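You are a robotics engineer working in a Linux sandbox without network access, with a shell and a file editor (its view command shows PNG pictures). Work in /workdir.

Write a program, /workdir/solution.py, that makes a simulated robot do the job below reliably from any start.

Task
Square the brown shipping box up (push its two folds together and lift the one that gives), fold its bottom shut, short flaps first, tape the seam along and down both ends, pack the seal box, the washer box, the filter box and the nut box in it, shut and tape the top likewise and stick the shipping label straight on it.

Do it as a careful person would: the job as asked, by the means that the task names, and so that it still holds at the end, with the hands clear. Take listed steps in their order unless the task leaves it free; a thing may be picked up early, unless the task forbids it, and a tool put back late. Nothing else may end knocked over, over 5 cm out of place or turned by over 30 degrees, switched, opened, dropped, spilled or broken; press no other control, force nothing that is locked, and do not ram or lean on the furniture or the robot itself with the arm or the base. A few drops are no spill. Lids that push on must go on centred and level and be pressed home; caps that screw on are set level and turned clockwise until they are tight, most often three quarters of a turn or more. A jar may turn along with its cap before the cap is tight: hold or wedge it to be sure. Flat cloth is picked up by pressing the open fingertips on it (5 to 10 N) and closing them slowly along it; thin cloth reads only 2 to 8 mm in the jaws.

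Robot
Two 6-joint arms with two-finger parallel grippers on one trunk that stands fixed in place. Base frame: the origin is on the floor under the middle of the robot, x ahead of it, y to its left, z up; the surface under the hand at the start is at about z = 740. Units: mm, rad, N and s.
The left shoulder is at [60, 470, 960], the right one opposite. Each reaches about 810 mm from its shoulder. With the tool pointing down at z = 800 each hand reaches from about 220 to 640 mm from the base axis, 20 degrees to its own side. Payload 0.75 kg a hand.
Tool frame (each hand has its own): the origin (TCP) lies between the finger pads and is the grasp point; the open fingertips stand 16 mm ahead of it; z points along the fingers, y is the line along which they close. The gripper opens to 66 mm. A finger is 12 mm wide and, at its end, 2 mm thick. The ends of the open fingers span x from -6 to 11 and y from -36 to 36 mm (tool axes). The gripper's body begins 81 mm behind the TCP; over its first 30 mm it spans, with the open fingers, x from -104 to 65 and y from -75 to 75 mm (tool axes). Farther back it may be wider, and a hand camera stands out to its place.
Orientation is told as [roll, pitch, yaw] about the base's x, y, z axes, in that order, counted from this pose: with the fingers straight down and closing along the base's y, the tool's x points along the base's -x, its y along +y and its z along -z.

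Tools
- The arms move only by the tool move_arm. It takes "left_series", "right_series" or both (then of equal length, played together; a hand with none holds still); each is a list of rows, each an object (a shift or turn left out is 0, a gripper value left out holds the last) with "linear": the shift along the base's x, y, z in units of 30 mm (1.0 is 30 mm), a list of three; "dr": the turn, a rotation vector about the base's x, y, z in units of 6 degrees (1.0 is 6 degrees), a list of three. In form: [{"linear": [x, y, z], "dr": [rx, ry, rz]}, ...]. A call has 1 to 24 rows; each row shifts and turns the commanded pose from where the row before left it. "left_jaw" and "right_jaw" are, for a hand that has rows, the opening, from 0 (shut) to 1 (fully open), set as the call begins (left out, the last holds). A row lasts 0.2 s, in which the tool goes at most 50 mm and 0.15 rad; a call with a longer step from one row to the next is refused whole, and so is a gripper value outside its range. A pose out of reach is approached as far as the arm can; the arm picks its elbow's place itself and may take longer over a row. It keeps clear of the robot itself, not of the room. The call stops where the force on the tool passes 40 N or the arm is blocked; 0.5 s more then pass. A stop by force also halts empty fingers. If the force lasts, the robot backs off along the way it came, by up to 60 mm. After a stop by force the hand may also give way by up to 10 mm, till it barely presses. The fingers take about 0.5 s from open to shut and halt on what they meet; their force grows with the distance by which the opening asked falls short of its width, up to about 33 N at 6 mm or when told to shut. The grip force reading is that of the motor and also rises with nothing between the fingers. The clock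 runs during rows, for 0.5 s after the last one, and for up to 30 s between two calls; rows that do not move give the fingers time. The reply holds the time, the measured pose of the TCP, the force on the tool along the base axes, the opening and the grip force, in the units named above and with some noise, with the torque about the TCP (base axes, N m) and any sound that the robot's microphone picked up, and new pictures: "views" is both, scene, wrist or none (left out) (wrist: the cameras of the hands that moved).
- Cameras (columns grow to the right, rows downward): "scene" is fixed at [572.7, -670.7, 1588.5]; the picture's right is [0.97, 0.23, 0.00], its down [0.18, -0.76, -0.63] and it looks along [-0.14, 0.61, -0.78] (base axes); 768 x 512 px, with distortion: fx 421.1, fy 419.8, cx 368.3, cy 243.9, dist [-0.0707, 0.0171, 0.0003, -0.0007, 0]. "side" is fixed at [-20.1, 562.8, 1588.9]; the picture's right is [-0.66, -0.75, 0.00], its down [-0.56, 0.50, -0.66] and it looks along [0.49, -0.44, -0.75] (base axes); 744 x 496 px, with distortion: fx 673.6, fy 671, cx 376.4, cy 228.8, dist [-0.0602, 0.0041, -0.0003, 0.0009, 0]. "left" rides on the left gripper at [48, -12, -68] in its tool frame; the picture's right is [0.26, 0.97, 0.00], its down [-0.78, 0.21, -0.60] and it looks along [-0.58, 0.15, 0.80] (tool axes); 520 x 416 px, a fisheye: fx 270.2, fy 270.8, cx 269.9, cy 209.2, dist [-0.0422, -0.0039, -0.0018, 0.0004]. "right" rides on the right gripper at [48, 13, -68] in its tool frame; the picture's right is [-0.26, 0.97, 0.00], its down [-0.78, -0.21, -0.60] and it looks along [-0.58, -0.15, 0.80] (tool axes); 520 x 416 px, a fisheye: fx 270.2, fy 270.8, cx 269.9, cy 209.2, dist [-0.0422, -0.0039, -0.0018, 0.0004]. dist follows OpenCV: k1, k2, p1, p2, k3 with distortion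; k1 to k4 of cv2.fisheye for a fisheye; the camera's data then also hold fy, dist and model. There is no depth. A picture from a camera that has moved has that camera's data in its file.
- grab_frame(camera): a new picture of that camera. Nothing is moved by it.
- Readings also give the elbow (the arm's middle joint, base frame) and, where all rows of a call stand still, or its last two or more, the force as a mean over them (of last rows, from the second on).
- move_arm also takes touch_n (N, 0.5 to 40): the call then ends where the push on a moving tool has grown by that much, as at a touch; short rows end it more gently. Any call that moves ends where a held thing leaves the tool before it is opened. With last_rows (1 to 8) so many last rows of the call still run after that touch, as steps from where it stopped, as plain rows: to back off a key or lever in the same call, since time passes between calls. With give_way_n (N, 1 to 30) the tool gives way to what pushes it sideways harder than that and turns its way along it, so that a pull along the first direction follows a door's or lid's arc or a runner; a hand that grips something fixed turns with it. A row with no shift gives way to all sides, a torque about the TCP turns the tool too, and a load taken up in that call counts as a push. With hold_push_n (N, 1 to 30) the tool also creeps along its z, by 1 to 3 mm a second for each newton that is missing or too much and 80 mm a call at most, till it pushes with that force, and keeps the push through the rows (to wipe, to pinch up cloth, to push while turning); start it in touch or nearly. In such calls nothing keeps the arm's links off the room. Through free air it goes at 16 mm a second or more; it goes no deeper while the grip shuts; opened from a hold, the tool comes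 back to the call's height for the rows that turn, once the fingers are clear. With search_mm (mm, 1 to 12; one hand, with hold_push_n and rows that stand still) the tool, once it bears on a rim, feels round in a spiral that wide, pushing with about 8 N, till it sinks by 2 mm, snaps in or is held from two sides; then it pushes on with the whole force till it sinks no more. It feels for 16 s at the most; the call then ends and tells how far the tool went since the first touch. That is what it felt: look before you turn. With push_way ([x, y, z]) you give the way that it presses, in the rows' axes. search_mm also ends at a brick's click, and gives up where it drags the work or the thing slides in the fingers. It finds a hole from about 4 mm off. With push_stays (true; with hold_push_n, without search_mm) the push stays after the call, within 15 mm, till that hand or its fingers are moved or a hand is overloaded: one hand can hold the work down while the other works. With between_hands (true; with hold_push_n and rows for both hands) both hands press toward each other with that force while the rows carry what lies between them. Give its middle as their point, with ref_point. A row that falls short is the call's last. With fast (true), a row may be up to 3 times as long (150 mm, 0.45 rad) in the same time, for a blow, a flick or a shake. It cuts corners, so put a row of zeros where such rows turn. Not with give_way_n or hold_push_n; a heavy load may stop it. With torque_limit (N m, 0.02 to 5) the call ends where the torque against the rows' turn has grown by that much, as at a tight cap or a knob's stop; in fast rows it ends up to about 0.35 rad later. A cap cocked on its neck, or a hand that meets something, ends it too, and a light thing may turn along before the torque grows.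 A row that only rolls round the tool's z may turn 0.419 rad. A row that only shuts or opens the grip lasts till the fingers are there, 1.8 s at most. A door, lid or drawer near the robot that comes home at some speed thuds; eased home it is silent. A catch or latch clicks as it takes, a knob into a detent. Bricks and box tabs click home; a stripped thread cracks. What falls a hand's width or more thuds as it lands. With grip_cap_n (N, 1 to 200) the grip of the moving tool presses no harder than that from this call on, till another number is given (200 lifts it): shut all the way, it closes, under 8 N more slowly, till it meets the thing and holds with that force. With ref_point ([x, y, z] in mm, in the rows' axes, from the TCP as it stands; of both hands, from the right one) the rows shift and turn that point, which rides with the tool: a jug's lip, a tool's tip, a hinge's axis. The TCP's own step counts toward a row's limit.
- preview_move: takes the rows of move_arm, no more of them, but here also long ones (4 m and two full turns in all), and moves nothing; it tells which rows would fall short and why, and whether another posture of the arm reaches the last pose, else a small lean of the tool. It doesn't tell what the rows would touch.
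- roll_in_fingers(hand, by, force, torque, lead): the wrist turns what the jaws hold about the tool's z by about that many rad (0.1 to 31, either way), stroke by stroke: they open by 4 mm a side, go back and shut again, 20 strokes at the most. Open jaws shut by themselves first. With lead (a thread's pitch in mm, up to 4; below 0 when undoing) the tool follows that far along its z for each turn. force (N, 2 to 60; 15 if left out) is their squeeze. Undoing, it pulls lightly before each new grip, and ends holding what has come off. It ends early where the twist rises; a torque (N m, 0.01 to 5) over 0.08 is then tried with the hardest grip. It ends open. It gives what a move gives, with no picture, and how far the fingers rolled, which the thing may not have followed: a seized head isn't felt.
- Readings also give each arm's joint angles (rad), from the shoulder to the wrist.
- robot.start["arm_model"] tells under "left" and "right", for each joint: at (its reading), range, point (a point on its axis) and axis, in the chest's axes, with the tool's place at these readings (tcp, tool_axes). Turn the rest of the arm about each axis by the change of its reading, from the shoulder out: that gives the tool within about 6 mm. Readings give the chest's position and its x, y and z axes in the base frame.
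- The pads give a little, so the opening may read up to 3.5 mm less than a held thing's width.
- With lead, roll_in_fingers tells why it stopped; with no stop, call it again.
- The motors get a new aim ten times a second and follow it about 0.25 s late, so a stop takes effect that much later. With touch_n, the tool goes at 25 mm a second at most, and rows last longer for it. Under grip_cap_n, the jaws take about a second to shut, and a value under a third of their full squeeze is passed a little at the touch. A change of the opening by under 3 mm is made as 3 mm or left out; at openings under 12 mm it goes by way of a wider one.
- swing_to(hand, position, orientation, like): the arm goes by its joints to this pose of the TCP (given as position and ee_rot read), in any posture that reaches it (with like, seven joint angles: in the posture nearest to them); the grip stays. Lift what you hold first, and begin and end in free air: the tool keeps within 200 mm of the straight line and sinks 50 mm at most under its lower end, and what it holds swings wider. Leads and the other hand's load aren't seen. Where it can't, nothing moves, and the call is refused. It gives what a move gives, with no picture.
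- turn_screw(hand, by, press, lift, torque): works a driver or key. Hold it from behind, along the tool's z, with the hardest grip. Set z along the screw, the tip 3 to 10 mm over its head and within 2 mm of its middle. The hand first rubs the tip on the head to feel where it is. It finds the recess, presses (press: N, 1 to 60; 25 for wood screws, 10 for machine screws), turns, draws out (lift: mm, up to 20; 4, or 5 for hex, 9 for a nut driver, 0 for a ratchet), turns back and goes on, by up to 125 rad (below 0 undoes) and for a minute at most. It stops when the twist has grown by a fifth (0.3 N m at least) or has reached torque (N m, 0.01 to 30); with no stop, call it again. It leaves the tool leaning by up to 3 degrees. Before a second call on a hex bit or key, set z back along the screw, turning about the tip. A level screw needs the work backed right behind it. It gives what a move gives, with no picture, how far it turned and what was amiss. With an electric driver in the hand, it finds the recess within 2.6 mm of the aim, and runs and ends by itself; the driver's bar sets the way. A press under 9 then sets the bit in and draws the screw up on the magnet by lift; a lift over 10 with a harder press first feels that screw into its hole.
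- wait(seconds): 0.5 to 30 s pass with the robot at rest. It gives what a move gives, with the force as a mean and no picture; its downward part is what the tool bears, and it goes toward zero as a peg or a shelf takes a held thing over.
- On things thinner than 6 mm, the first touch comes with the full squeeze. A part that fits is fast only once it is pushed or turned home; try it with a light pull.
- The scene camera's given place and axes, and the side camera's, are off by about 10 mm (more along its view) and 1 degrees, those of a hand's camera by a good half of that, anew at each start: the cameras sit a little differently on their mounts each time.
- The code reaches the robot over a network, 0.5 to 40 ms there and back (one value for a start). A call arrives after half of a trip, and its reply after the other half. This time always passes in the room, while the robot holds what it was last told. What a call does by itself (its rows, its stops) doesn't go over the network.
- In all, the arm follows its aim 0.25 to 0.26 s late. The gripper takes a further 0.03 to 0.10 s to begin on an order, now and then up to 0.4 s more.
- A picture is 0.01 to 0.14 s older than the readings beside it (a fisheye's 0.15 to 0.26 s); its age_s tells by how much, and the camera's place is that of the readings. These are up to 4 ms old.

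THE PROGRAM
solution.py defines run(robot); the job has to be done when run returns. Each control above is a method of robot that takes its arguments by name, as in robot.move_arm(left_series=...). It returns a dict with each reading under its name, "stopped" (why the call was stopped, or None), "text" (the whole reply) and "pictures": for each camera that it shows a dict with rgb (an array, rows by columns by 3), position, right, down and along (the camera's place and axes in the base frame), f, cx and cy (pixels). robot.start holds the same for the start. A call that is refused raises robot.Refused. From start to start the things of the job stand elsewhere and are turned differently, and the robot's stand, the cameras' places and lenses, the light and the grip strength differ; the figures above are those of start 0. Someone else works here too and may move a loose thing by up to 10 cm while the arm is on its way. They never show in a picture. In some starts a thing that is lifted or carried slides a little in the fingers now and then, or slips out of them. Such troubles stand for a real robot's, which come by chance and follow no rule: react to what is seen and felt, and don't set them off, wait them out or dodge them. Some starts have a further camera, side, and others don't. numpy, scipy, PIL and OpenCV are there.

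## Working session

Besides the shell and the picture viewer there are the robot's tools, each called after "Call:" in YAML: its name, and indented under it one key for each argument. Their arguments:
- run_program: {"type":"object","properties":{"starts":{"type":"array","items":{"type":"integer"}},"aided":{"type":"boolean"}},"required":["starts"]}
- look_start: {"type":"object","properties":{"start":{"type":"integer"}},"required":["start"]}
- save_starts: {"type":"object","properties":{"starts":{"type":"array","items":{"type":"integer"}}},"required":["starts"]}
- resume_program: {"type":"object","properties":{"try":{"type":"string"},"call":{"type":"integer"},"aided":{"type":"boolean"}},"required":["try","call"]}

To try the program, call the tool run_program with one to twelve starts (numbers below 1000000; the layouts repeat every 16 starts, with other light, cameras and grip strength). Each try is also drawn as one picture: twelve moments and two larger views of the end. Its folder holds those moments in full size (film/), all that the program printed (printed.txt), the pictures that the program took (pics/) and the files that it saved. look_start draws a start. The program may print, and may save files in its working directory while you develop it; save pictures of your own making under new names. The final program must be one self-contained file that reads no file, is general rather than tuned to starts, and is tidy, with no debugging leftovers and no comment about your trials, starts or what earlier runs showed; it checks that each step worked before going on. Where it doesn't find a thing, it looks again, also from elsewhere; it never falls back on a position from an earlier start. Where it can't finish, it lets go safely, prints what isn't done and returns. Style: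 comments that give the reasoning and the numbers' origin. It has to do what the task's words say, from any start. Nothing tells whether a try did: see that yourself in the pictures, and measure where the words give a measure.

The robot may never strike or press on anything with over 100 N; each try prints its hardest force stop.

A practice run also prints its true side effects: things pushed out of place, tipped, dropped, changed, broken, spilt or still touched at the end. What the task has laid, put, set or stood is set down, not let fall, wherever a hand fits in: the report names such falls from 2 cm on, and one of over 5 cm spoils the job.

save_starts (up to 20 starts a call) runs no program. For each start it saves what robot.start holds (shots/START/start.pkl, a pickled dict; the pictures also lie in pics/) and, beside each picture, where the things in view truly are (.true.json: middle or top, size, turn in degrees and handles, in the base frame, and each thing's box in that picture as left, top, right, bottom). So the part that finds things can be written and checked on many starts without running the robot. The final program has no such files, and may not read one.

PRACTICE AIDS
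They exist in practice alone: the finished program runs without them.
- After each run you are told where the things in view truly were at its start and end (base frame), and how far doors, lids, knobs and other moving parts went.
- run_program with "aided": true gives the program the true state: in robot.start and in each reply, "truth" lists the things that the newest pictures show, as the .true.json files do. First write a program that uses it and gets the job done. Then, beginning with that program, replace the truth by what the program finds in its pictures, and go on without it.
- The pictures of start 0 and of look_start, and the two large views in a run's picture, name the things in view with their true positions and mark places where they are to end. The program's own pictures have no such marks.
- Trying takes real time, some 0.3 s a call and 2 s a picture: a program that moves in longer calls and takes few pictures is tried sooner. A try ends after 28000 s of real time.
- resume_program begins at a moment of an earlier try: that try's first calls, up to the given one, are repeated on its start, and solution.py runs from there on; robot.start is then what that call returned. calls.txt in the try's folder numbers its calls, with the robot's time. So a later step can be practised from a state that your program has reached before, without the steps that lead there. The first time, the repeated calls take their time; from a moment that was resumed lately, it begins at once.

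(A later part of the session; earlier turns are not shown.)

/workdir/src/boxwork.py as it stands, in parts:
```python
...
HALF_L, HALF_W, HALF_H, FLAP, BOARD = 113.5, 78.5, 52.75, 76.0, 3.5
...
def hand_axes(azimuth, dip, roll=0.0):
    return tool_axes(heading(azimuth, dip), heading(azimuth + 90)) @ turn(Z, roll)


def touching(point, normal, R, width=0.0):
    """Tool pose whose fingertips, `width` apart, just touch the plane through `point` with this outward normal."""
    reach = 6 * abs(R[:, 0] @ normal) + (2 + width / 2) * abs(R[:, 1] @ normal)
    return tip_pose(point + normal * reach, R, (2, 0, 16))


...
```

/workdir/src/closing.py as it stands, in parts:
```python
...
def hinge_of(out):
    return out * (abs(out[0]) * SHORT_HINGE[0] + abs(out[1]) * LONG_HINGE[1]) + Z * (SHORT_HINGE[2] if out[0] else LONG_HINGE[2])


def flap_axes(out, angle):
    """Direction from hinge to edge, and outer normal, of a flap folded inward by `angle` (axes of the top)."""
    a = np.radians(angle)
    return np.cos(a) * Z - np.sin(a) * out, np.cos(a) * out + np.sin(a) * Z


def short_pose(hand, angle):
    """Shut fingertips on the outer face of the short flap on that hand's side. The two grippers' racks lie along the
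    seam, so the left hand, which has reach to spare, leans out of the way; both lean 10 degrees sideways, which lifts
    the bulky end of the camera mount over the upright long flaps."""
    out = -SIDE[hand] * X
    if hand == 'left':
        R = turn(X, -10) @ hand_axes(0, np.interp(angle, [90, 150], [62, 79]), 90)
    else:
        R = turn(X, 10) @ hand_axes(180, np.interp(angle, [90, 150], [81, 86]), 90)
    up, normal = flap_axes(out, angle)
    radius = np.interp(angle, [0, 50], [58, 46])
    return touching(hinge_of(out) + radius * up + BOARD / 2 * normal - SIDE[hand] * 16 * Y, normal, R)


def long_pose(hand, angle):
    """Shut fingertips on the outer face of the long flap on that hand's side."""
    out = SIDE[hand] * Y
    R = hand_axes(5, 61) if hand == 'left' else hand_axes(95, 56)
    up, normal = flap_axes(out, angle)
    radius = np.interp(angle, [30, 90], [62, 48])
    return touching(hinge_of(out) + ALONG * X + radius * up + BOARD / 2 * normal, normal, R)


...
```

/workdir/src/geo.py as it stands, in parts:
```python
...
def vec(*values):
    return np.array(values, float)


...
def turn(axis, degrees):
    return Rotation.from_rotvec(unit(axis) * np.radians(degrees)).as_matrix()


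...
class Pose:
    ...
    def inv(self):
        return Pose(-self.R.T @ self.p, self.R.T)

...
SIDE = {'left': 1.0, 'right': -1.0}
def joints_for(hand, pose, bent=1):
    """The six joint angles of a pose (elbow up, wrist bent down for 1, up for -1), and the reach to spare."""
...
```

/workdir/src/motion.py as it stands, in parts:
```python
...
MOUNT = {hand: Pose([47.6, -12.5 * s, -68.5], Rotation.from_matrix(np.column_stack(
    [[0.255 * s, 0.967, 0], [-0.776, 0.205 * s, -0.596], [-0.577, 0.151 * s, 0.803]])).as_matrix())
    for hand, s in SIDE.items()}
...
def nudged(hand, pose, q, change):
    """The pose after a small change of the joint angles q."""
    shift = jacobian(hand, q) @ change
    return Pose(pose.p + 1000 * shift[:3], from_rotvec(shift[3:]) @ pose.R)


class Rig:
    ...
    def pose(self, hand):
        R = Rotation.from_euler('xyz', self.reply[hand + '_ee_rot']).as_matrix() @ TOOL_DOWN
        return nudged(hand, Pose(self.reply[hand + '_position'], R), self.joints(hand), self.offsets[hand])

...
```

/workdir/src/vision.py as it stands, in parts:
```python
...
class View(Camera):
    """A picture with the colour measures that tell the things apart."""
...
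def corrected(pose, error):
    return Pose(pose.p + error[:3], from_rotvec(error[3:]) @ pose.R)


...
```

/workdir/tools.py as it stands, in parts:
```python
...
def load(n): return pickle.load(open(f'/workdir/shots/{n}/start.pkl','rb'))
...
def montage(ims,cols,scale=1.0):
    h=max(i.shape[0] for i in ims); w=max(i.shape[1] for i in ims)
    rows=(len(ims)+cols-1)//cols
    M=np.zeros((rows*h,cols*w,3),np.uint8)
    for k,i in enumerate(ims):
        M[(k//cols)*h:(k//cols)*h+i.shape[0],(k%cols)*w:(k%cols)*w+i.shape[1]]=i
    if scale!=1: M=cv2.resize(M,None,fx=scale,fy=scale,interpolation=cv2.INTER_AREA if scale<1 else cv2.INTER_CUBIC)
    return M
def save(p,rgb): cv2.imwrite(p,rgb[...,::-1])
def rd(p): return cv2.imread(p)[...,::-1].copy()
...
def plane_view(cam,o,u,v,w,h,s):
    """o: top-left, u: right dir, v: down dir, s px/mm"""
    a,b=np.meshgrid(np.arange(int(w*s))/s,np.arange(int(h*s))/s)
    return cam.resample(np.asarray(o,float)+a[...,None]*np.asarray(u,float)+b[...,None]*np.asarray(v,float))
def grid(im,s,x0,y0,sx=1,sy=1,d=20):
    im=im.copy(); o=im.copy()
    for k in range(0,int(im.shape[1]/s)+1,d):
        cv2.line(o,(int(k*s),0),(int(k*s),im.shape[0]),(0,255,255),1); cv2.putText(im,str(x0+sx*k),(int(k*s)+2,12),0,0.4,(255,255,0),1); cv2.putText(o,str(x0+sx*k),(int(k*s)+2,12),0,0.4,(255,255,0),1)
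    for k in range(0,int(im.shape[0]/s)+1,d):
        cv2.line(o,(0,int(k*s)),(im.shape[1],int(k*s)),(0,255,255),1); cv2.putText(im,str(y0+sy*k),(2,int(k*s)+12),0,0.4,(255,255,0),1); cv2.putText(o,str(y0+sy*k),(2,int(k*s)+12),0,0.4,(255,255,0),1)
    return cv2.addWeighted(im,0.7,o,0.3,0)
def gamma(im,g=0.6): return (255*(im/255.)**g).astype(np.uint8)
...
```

```bash
cd /workdir && python3 - <<'E'
s=open('src/closing.py').read()
a=s.index('def short_pose'); b=s.index('def long_pose')
s=s[:a]+'''def short_pose(hand, angle):
    """Shut fingertips on the outer face of the short flap on that hand's side. Both hands lean 15 degrees towards the
    right shoulder, which lifts the bulky end of the camera mount over the upright long flaps and spares the right arm's
    reach; the tips go 24 mm the other way, so that the grippers' racks pass between the long flaps."""
    if hand == 'left':
        R = turn(X, 15) @ hand_axes(0, np.interp(angle, [90, 150], [66, 82]), -90)
    else:
        R = turn(X, np.interp(angle, [20, 60], [25, 15])) @ hand_axes(180, np.interp(angle, [90, 150], [82, 86]), 90)
    out = -SIDE[hand] * X
    up, normal = flap_axes(out, angle)
    radius = np.interp(angle, [0, 50], [58, 46])
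    return touching(hinge_of(out) + radius * up + BOARD / 2 * normal + 24 * Y, normal, R)


'''+s[b:]
open('src/closing.py','w').write(s)
E
cat > tmp/m.py <<'E'
from tools import *
from dev import *
import glob
ims=[]
MR=corrected(MOUNT['right'],np.r_[-3.4,-0.5,-3.6,0,0,0]); off=np.radians([0.2,0.1,0,-1,-0.2,-1.9])
K=Pose([410+141.5,-315-50.5,775])
for f in sorted(glob.glob('runs/022_start4/pics/*_right.png')):
    j=json.load(open(f[:-3]+'json')); j=j.get('camera',j); j['rgb']=rd(f); v=View(j)
    H=v.pose@MOUNT['right'].inv(); v.pose=nudged('right',H,joints_for('right',H)[0],off)@MR
    print(f,v.pose.p,v.pose.R[:,2])
    if f[-13:-10] in ('021','018','015','012'):
        ims.append(grid(gamma(plane_view(v,K@vec(-320,130,24),X,-Y,360,200,2.6),.8),2.6,-320,130,1,-1,20))
save('tmp/v.png',montage(ims,2))
E
./py tmp/m.py
```

```text
runs/022_start4/pics/000_right.png [ 303.   -49.2 1054.6] [ 0.6 -0.2 -0.8]
runs/022_start4/pics/003_right.png [ 384.2 -325.1  964.8] [ 0.4  0.  -0.9]
runs/022_start4/pics/007_right.png [ 484.5 -349.6  930. ] [ 0.4 -0.1 -0.9]
runs/022_start4/pics/010_right.png [ 440.4 -353.7  914. ] [ 0.6 -0.1 -0.8]
runs/022_start4/pics/014_right.png [ 521.9 -417.6  928.4] [ 0.2  0.6 -0.8]
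runs/022_start4/pics/018_right.png [ 485.1 -234.   906.1] [ 0.3 -0.7 -0.7]
runs/022_start4/pics/021_right.png [ 302.2 -334.1  937.9] [ 0.5 -0.  -0.9]
```

View /workdir/tmp/v.png

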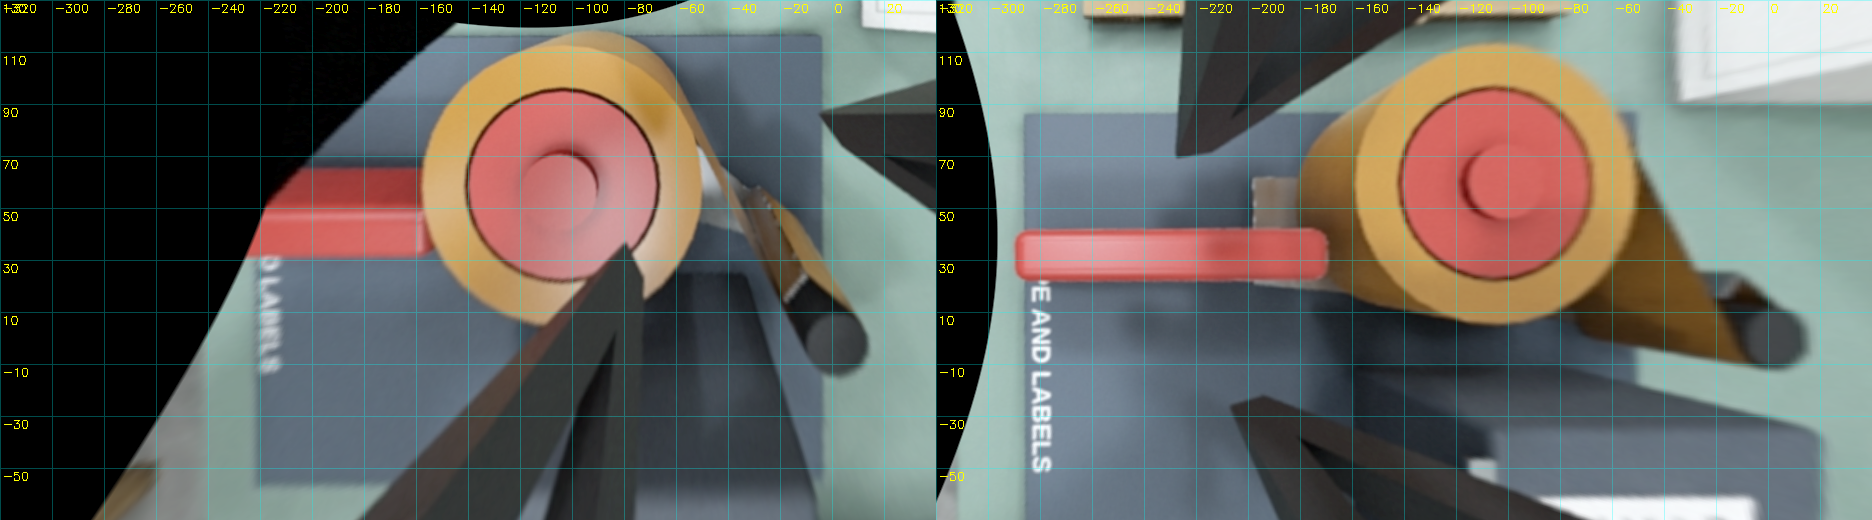

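```bash
cd /workdir; ls; wc -l src/*.py; ls runs | tail -20
```

```text
__pycache__
dev.py
exp1.py
exp2.py
exp3.py
exp4.py
exp5.py
last
pics
py
runs
shots
show.py
show4.py
solution.py
src
stack.py
start0
states
tmp
tools.py
   33 src/boxwork.py
  128 src/closing.py
  154 src/geo.py
  204 src/motion.py
   53 src/packing.py
   97 src/seeing.py
   47 src/shapes.py
   57 src/taping.py
  212 src/vision.py
  985 total
048_start4
049_start4
050_start4
051_start4
052_start4
053_start4
054_start4
055_start4
056_start4
057_start4
058_start4
059_start4
060_start4
061_start4
062_start4
063_start4
064_start4
065_start1
065_start10
065_start4
```

```bash
cd /workdir; cat src/geo.py src/vision.py
```

```text
import numpy as np
import cv2
from scipy.spatial.transform import Rotation

X, Y, Z = np.eye(3)
TOOL_DOWN = np.diag([-1.0, 1.0, -1.0])


def vec(*values):
    return np.array(values, float)


def unit(v):
    v = np.asarray(v, float)
    return v / np.linalg.norm(v)


def turn(axis, degrees):
    return Rotation.from_rotvec(unit(axis) * np.radians(degrees)).as_matrix()


def rotvec(R):
    return Rotation.from_matrix(R).as_rotvec()


def from_rotvec(v):
    return Rotation.from_rotvec(v).as_matrix()


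def tool_axes(z, y):
    """Tool orientation whose fingers point along z and close as nearly along y as they can."""
    z = unit(z)
    y = unit(np.asarray(y, float) - z * (np.asarray(y, float) @ z))
    return np.column_stack([np.cross(y, z), y, z])


def heading(azimuth, dip=0.0):
    """Unit vector at an azimuth from x and a dip below the horizontal, in degrees."""
    a, d = np.radians(azimuth), np.radians(dip)
    return vec(np.cos(a) * np.cos(d), np.sin(a) * np.cos(d), -np.sin(d))


class Pose:
    def __init__(self, p=(0, 0, 0), R=None):
        self.p = np.array(p, float)
        self.R = np.eye(3) if R is None else np.array(R, float)

    def __matmul__(self, other):
        if isinstance(other, Pose):
            return Pose(self.R @ other.p + self.p, self.R @ other.R)
        return np.asarray(other, float) @ self.R.T + self.p

    def inv(self):
        return Pose(-self.R.T @ self.p, self.R.T)

    def shifted(self, d):
        return Pose(self.p + d, self.R)

    def turned(self, R, about):
        return Pose(about + R @ (self.p - about), R @ self.R)

    def towards(self, other, s):
        return Pose(self.p + s * (other.p - self.p), from_rotvec(s * rotvec(other.R @ self.R.T)) @ self.R)


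class Camera:
    def __init__(self, pic):
        self.rgb = pic.get('rgb')
        R = np.column_stack([pic['right'], pic['down'], pic['along']]).astype(float)
        self.pose = Pose(pic['position'], Rotation.from_matrix(R).as_matrix())
        self.f = vec(pic['f'], pic.get('fy', pic['f']))
        self.c = vec(pic['cx'], pic['cy'])
        self.k = np.array(pic.get('dist', [0] * 5), float)
        self.fisheye = pic.get('model') == 'fisheye'

    def project(self, points, pose=None):
        pose = pose or self.pose
        q = (np.asarray(points, float) - pose.p) @ pose.R
        k = self.k
        if self.fisheye:
            r = np.hypot(q[..., 0], q[..., 1]) + 1e-9
            t = np.minimum(np.arctan2(r, q[..., 2]), 1.6)
            t2 = t * t
            d = q[..., :2] * (t * (1 + t2 * (k[0] + t2 * (k[1] + t2 * (k[2] + t2 * k[3])))) / r)[..., None]
        else:
            n = np.clip(q[..., :2] / np.maximum(q[..., 2:], 1e-3), -1.6, 1.6)
            x, y = n[..., 0], n[..., 1]
            r2 = x * x + y * y
            g = 1 + r2 * (k[0] + r2 * (k[1] + r2 * k[4]))
            d = np.stack([x * g + 2 * k[2] * x * y + k[3] * (r2 + 2 * x * x),
                          y * g + k[2] * (r2 + 2 * y * y) + 2 * k[3] * x * y], -1)
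        return d * self.f + self.c

    def rays(self, pixels, pose=None):
        px = np.asarray(pixels, float).reshape(-1, 1, 2)
        K = np.array([[self.f[0], 0, self.c[0]], [0, self.f[1], self.c[1]], [0, 0, 1]])
        n = (cv2.fisheye.undistortPoints(px, K, self.k[:4]) if self.fisheye
             else cv2.undistortPoints(px, K, self.k)).reshape(-1, 2)
        d = np.column_stack([n, np.ones(len(n))]) @ (pose or self.pose).R.T
        return d / np.linalg.norm(d, axis=1, keepdims=True)

    def on_level(self, pixels, z):
        d = self.rays(pixels)
        return self.pose.p + d * ((z - self.pose.p[2]) / d[:, 2])[:, None]

    def resample(self, points):
        uv = self.project(points).astype(np.float32)
        return cv2.remap(self.rgb, uv[..., 0], uv[..., 1], cv2.INTER_LINEAR)


UPPER_ARM, ELBOW_KINK, FOREARM, HAND = 305.94, np.arctan2(60, 300), 300.0, 199.7
SHOULDER = {'left': vec(60, 470, 960), 'right': vec(60, -470, 960)}
SIDE = {'left': 1.0, 'right': -1.0}


def joints_for(hand, pose, bent=1):
    """The six joint angles of a pose (elbow up, wrist bent down for 1, up for -1), and the reach to spare."""
    w = pose.p - HAND * pose.R[:, 2] - SHOULDER[hand]
    az = np.arctan2(w[1], w[0])
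    r, d = np.hypot(w[0], w[1]), np.linalg.norm(w)
    bend = np.arccos(np.clip((d * d - UPPER_ARM ** 2 - FOREARM ** 2) / (2 * UPPER_ARM * FOREARM), -1, 1))
    upper = np.arctan2(r, w[2]) - np.arctan2(FOREARM * np.sin(bend), UPPER_ARM + FOREARM * np.cos(bend))
    M = (from_rotvec(Z * az) @ from_rotvec(Y * (upper + bend))).T @ pose.R
    s = -SIDE[hand]
    q = vec(s * az, upper - ELBOW_KINK, bend + ELBOW_KINK, s * np.arctan2(bent * M[1, 2], bent * M[0, 2]),
            bent * np.arccos(np.clip(M[2, 2], -1, 1)), s * np.arctan2(bent * M[2, 1], -bent * M[2, 0]))
    return q, UPPER_ARM + FOREARM - d


def wrap(a):
    return (a + np.pi) % (2 * np.pi) - np.pi


def forward(hand, q):
    """Tool pose of six joint angles, with the joints' axes and a point on each."""
    s = -SIDE[hand]
    R1 = from_rotvec(Z * s * q[0])
    elbow = SHOULDER[hand] + R1 @ from_rotvec(Y * (q[1] + ELBOW_KINK)) @ (Z * UPPER_ARM)
    R3 = R1 @ from_rotvec(Y * (q[1] + q[2]))
    wrist = elbow + R3[:, 2] * FOREARM
    R4 = R3 @ from_rotvec(Z * s * q[3])
    R = R4 @ from_rotvec(Y * q[4]) @ from_rotvec(Z * s * q[5])
    axes = np.array([Z * s, R1[:, 1], R1[:, 1], R3[:, 2] * s, R4[:, 1], R[:, 2] * s])
    points = np.array([SHOULDER[hand], SHOULDER[hand], elbow, wrist, wrist, wrist])
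    return Pose(wrist + HAND * R[:, 2], R), axes, points


def jacobian(hand, q):
    """Columns: the TCP's shift (m) and turn (rad) for each joint."""
    pose, axes, points = forward(hand, q)
    return np.vstack([np.cross(axes, pose.p - points).T / 1000, axes.T])


JOINT_LOW, JOINT_HIGH = vec(-3.05, -1.815, 0.035, -3.05, -1.83, -3.05), vec(3.05, 1.222, 3.107, 3.05, 2.2, 3.05)
from geo import *

CORNERS = np.array([(x, y, z) for x in (-1, 1) for y in (-1, 1) for z in (-1, 1)], float)


def ramp(value, low, high):
    return np.clip((value - low) / (high - low), 0, 1)


def sample(image, uv):
    uv = uv.astype(np.float32)
    return cv2.remap(image, uv[..., 0], uv[..., 1], cv2.INTER_LINEAR)


class View(Camera):
    """A picture with the colour measures that tell the things apart."""

    def __init__(self, pic, slack=(8.0, 1.0)):
        super().__init__(pic)
        self.pic = pic
        self.slack = np.repeat([slack[0], np.radians(slack[1])], 3)
        self.image = cv2.GaussianBlur(self.rgb.astype(np.float32), (0, 0), 0.8)
        r, g, b = np.moveaxis(np.log(self.image + 6), -1, 0)
        self.red, self.blue = r - g, b - g
        self.light = self.image.max(-1)
        self.known = np.maximum(ramp(self.light, 40, 75), ramp(np.abs(r - b), 0.15, 0.3) * ramp(self.light, 12, 25))

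    def showing(self, rgb, slack):
        return View(dict(self.pic, rgb=rgb), slack)

    def cardboard(self):
        return ramp(self.red - self.blue, 0.18, 0.32) * ramp(self.red, -0.02, 0.06) * ramp(self.red, 0.75, 0.55)


class Slabs:
    """Cuboids, for any number of hypotheses at once: middles (n, k, 3), axes (n, k, 3, 3), half sizes (k, 3)."""

    def __init__(self, p, R, half):
        self.p, self.R, self.half = p, R, np.asarray(half, float)

    def moved(self, p, R):
        return Slabs(p[:, None] + np.einsum('nij,nkj->nki', R, self.p), R[:, None] @ self.R, self.half)

    def points(self, index, local):
        return self.p[:, index] + np.einsum('nmij,mj->nmi', self.R[:, index], local)

    def cast(self, eye, rays):
        """Distance along each ray to the first cuboid, and the normal of the face met."""
        o = np.einsum('kij,ki->kj', self.R[0], eye - self.p[0])[:, None]
        d = rays @ self.R[0] + 1e-9
        a, b = (-self.half[:, None] - o) / d, (self.half[:, None] - o) / d
        enter = np.minimum(a, b)
        t = enter.max(-1)
        t[(t > np.maximum(a, b).min(-1)) | (t < 0)] = 1e6
        k, n = t.argmin(0), np.arange(len(rays))
        return t[k, n], self.R[0][k, :, enter[k, n].argmax(-1)]

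    def outline(self, eye, spacing, margin):
        """Points of the edges that show from `eye`: cuboid, place in it, outward direction, and whether the edge
        stands against the background."""
        index, local, along = [], [], []
        for k, half in enumerate(self.half):
            o = (eye - self.p[0, k]) @ self.R[0, k]
            for i, j, l in ((0, 1, 2), (1, 2, 0), (2, 0, 1)):
                n = int(2 * half[i] / spacing)
                for a, b in ((1, 1), (1, -1), (-1, 1), (-1, -1)):
                    if n and (a * o[j] > half[j]) != (b * o[l] > half[l]):
                        q = np.empty((n, 3))
                        q[:, i], q[:, j], q[:, l] = (2 * np.arange(n) + 1 - n) / n * half[i], a * half[j], b * half[l]
                        index += [k] * n
                        local.append(q)
                        along += [self.R[0, k, :, i]] * n
        index, local = np.array(index), np.vstack(local)
        ray = self.points(index, local)[0] - eye
        far = np.linalg.norm(ray, axis=1)
        ray /= far[:, None]
        out = np.cross(ray, along)
        out *= (np.sign((out * (eye - self.p[0, index])).sum(1)) / (np.linalg.norm(out, axis=1) + 1e-9))[:, None]
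        near, inner = self.cast(eye, ray - out * (0.3 / far)[:, None])
        beyond, outer = self.cast(eye, ray + out * np.maximum(margin, 4.0 / far)[:, None])
        rim = beyond > 1e5
        step = (beyond > far + 12) | (np.abs((inner * outer).sum(1)) < 0.8)
        keep = (near > far - 3) & (beyond > far - 12) & (rim | step)
        return index[keep], local[keep], out[keep], rim[keep]


class Wire(Slabs):
    """Edges of one rigid thing given point by point: places, directions along the edge, and directions out of it."""

    def __init__(self, p, R, local, along, out):
        self.p, self.R, self.local, self.along, self.out = p[:, None], R[:, None], local, along, out

    def outline(self, eye, spacing, margin):
        index = np.zeros(len(self.local), int)
        out = np.cross(self.points(index, self.local)[0] - eye, self.along @ self.R[0, 0].T)
        out *= (np.sign((out * (self.out @ self.R[0, 0].T)).sum(1)) / np.linalg.norm(out, axis=1))[:, None]
        return index, self.local, out, index == 0


def strokes(lines, spacing):
    """Points, directions and outward directions of (start, end, outward) lines, as Wire takes them."""
    rows = []
    for start, end, out in lines:
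        start, end = vec(*start), vec(*end)
        n = max(1, int(np.linalg.norm(end - start) / spacing))
        rows += [(start + (end - start) * (i + 0.5) / n, unit(end - start), out) for i in range(n)]
    return np.array(rows, float).transpose(1, 0, 2)


def find_edges(view, paint, uv, normal, rim, reach):
    """Along each normal, the offset of the likeliest edge and how far to trust it."""
    steps = np.arange(-reach - 4, reach + 5)
    line = uv[:, None] + steps[:, None] * normal[:, None]
    colour, inside, known = sample(view.image, line), sample(paint, line), sample(view.known, line)
    change = np.linalg.norm(colour[:, 2:] - colour[:, :-2], axis=-1) / (np.linalg.norm(colour[:, 1:-1], axis=-1) + 30)
    before = np.maximum(inside[:, :-8], inside[:, 2:-6])
    after, seen = np.minimum(inside[:, 8:], inside[:, 6:-2]), np.maximum(known[:, 8:], known[:, 6:-2])
    gate = np.where(rim[:, None], before * (1 - after) * seen, 0.5 * inside[:, :-8] * inside[:, 8:])
    peak = (change[:, 3:-3] >= change[:, 2:-4]) & (change[:, 3:-3] >= change[:, 4:-2])
    trust = gate * ramp(change[:, 3:-3], 0.03, 0.12) * peak
    best = (trust * np.exp(-(steps[4:-4] / reach) ** 2)).argmax(1)
    n = np.arange(len(uv))
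    a, b, c = (change[n, best + k] for k in (2, 3, 4))
    return best - reach + np.clip(0.5 * (a - c) / (a - 2 * b + c - 1e-9), -0.5, 0.5), trust[n, best], known[:, reach + 4]


def corrected(pose, error):
    return Pose(pose.p + error[:3], from_rotvec(error[3:]) @ pose.R)


class Fit:
    """Fits a shape's edges to pictures by damped least squares. The cameras' places are let go as well, within
    their slack. `spread` says how far each value may lie from `guess`; 0 holds it."""

    def __init__(self, views, paints, shape, guess, spread, start=None, reaches=(16, 10, 6, 4, 3), spacing=10.0):
        guess, spread = np.array(guess, float), np.array(spread, float)
        free = np.flatnonzero(spread)
        self.x = np.array(guess if start is None else start, float)
        self.errors = np.zeros((len(views), 6))
        prior = np.concatenate([spread[free]] + [view.slack for view in views]) ** -2.0
        for reach in reaches:
            for _ in range(2):
                J, r, w, self.support = self._linearise(views, paints, shape, free, reach, spacing)
                off = np.r_[(self.x - guess)[free], self.errors.ravel()]
                step = np.zeros(len(prior))
                for scale in (0.6, 0.35, 0.2):
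                    # Neighbouring points err together, so each counts as if it were good to 2 pixels only.
                    weight = w / 4 / (1 + ((r - J @ step) / max(0.8, scale * reach)) ** 2) ** 2
                    H = J.T @ (J * weight[:, None]) + np.diag(prior)
                    step = np.linalg.solve(H, J.T @ (weight * r) - prior * off)
                self.x[free] += step[:len(free)]
                self.errors += step[len(free):].reshape(-1, 6)
        self.information = H
        self.found = sum(good for good, _ in self.support)
        self.quality = self.found / (sum(expected for _, expected in self.support) + 5)
        self.doubt = np.zeros(len(guess))
        self.doubt[free] = np.sqrt(np.diag(np.linalg.inv(H)))[:len(free)]
        self.poses = [corrected(view.pose, e) for view, e in zip(views, self.errors)]

    def _linearise(self, views, paints, shape, free, reach, spacing):
        trials = np.tile(self.x, (len(free) + 1, 1))
        trials[np.arange(1, len(trials)), free] += 0.01
        body = shape(trials)
        rows, offsets, weights, support, self.marks = [], [], [], [], []
        for v, (view, paint) in enumerate(zip(views, paints)):
            pose = corrected(view.pose, self.errors[v])
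            index, local, out, rim = body.outline(pose.p, spacing, 2 / view.f[0])
            points = body.points(index, local)
            uv = view.project(points[0], pose)
            slope = np.stack([view.project(points[0] + 0.01 * axis, pose) - uv for axis in np.eye(3)], -1) * 100
            tangent = np.einsum('mij,mj->mi', slope, np.cross(out, points[0] - pose.p))
            normal = tangent[:, ::-1] * [1, -1] / (np.linalg.norm(tangent, axis=1, keepdims=True) + 1e-9)
            pull = np.einsum('mi,mij->mj', normal, slope)
            sign = np.sign((pull * out).sum(1))[:, None]
            normal, pull = normal * sign, pull * sign
            offset, trust, known = find_edges(view, paint, uv, normal, rim, reach)
            J = np.zeros((len(uv), len(free) + 6 * len(views)))
            J[:, :len(free)] = np.einsum('nmi,mi->mn', points[1:] - points[0], pull) * 100
            J[:, len(free) + 6 * v:][:, :6] = np.hstack([-pull, np.cross(pull, points[0] - pose.p)])
            rows.append(J)
            offsets.append(offset)
            weights.append(trust)
            good = (trust > 0.2) & (np.abs(offset) < 2)
            support.append((int((good & rim).sum()), int((rim & (good | (known > 0.7))).sum())))
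            self.marks.append((uv, rim, good, trust))
        return np.vstack(rows), np.concatenate(offsets), np.concatenate(weights), support


def likeliest(views, paints, shape, guess, span):
    """Coarse search within `span` of the guess for the values that put most of the shape on its own colour."""
    maps = [cv2.GaussianBlur(paint - (1 - paint) * view.known, (0, 0), 3) for view, paint in zip(views, paints)]
    half = shape(np.array([guess], float)).half
    index = np.repeat(np.arange(len(half)), 9)
    local = (np.vstack([CORNERS, np.zeros(3)]) * 0.85 * half[:, None]).reshape(-1, 3)
    random = np.random.default_rng(0)
    trials = guess + random.uniform(-1, 1, (1200, len(guess))) * span
    for scatter in (0.15, 0.07, 0.03, 0.0):
        points = shape(trials).points(index, local)
        score = sum(sample(evidence, view.project(points)).mean(1) for view, evidence in zip(views, maps))
        best = trials[np.argsort(-score)[:12]]
        trials = np.vstack([best, np.repeat(best, 25, 0) + random.normal(0, scatter, (300, len(guess))) * span])
    return best[0]


def locate(views, paints, shape, guess, spread, span, enough=0.85):
    """Fits the shape where it is expected and, if too few of its edges are found there, where a search puts it."""
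    guess = np.array(guess, float)
    fit = Fit(views, paints, shape, guess, spread)
    if fit.quality < enough:
        other = Fit(views, paints, shape, likeliest(views, paints, shape, guess, np.array(span)), spread)
        fit = max(fit, other, key=lambda f: f.quality * f.found)
    return fit
```

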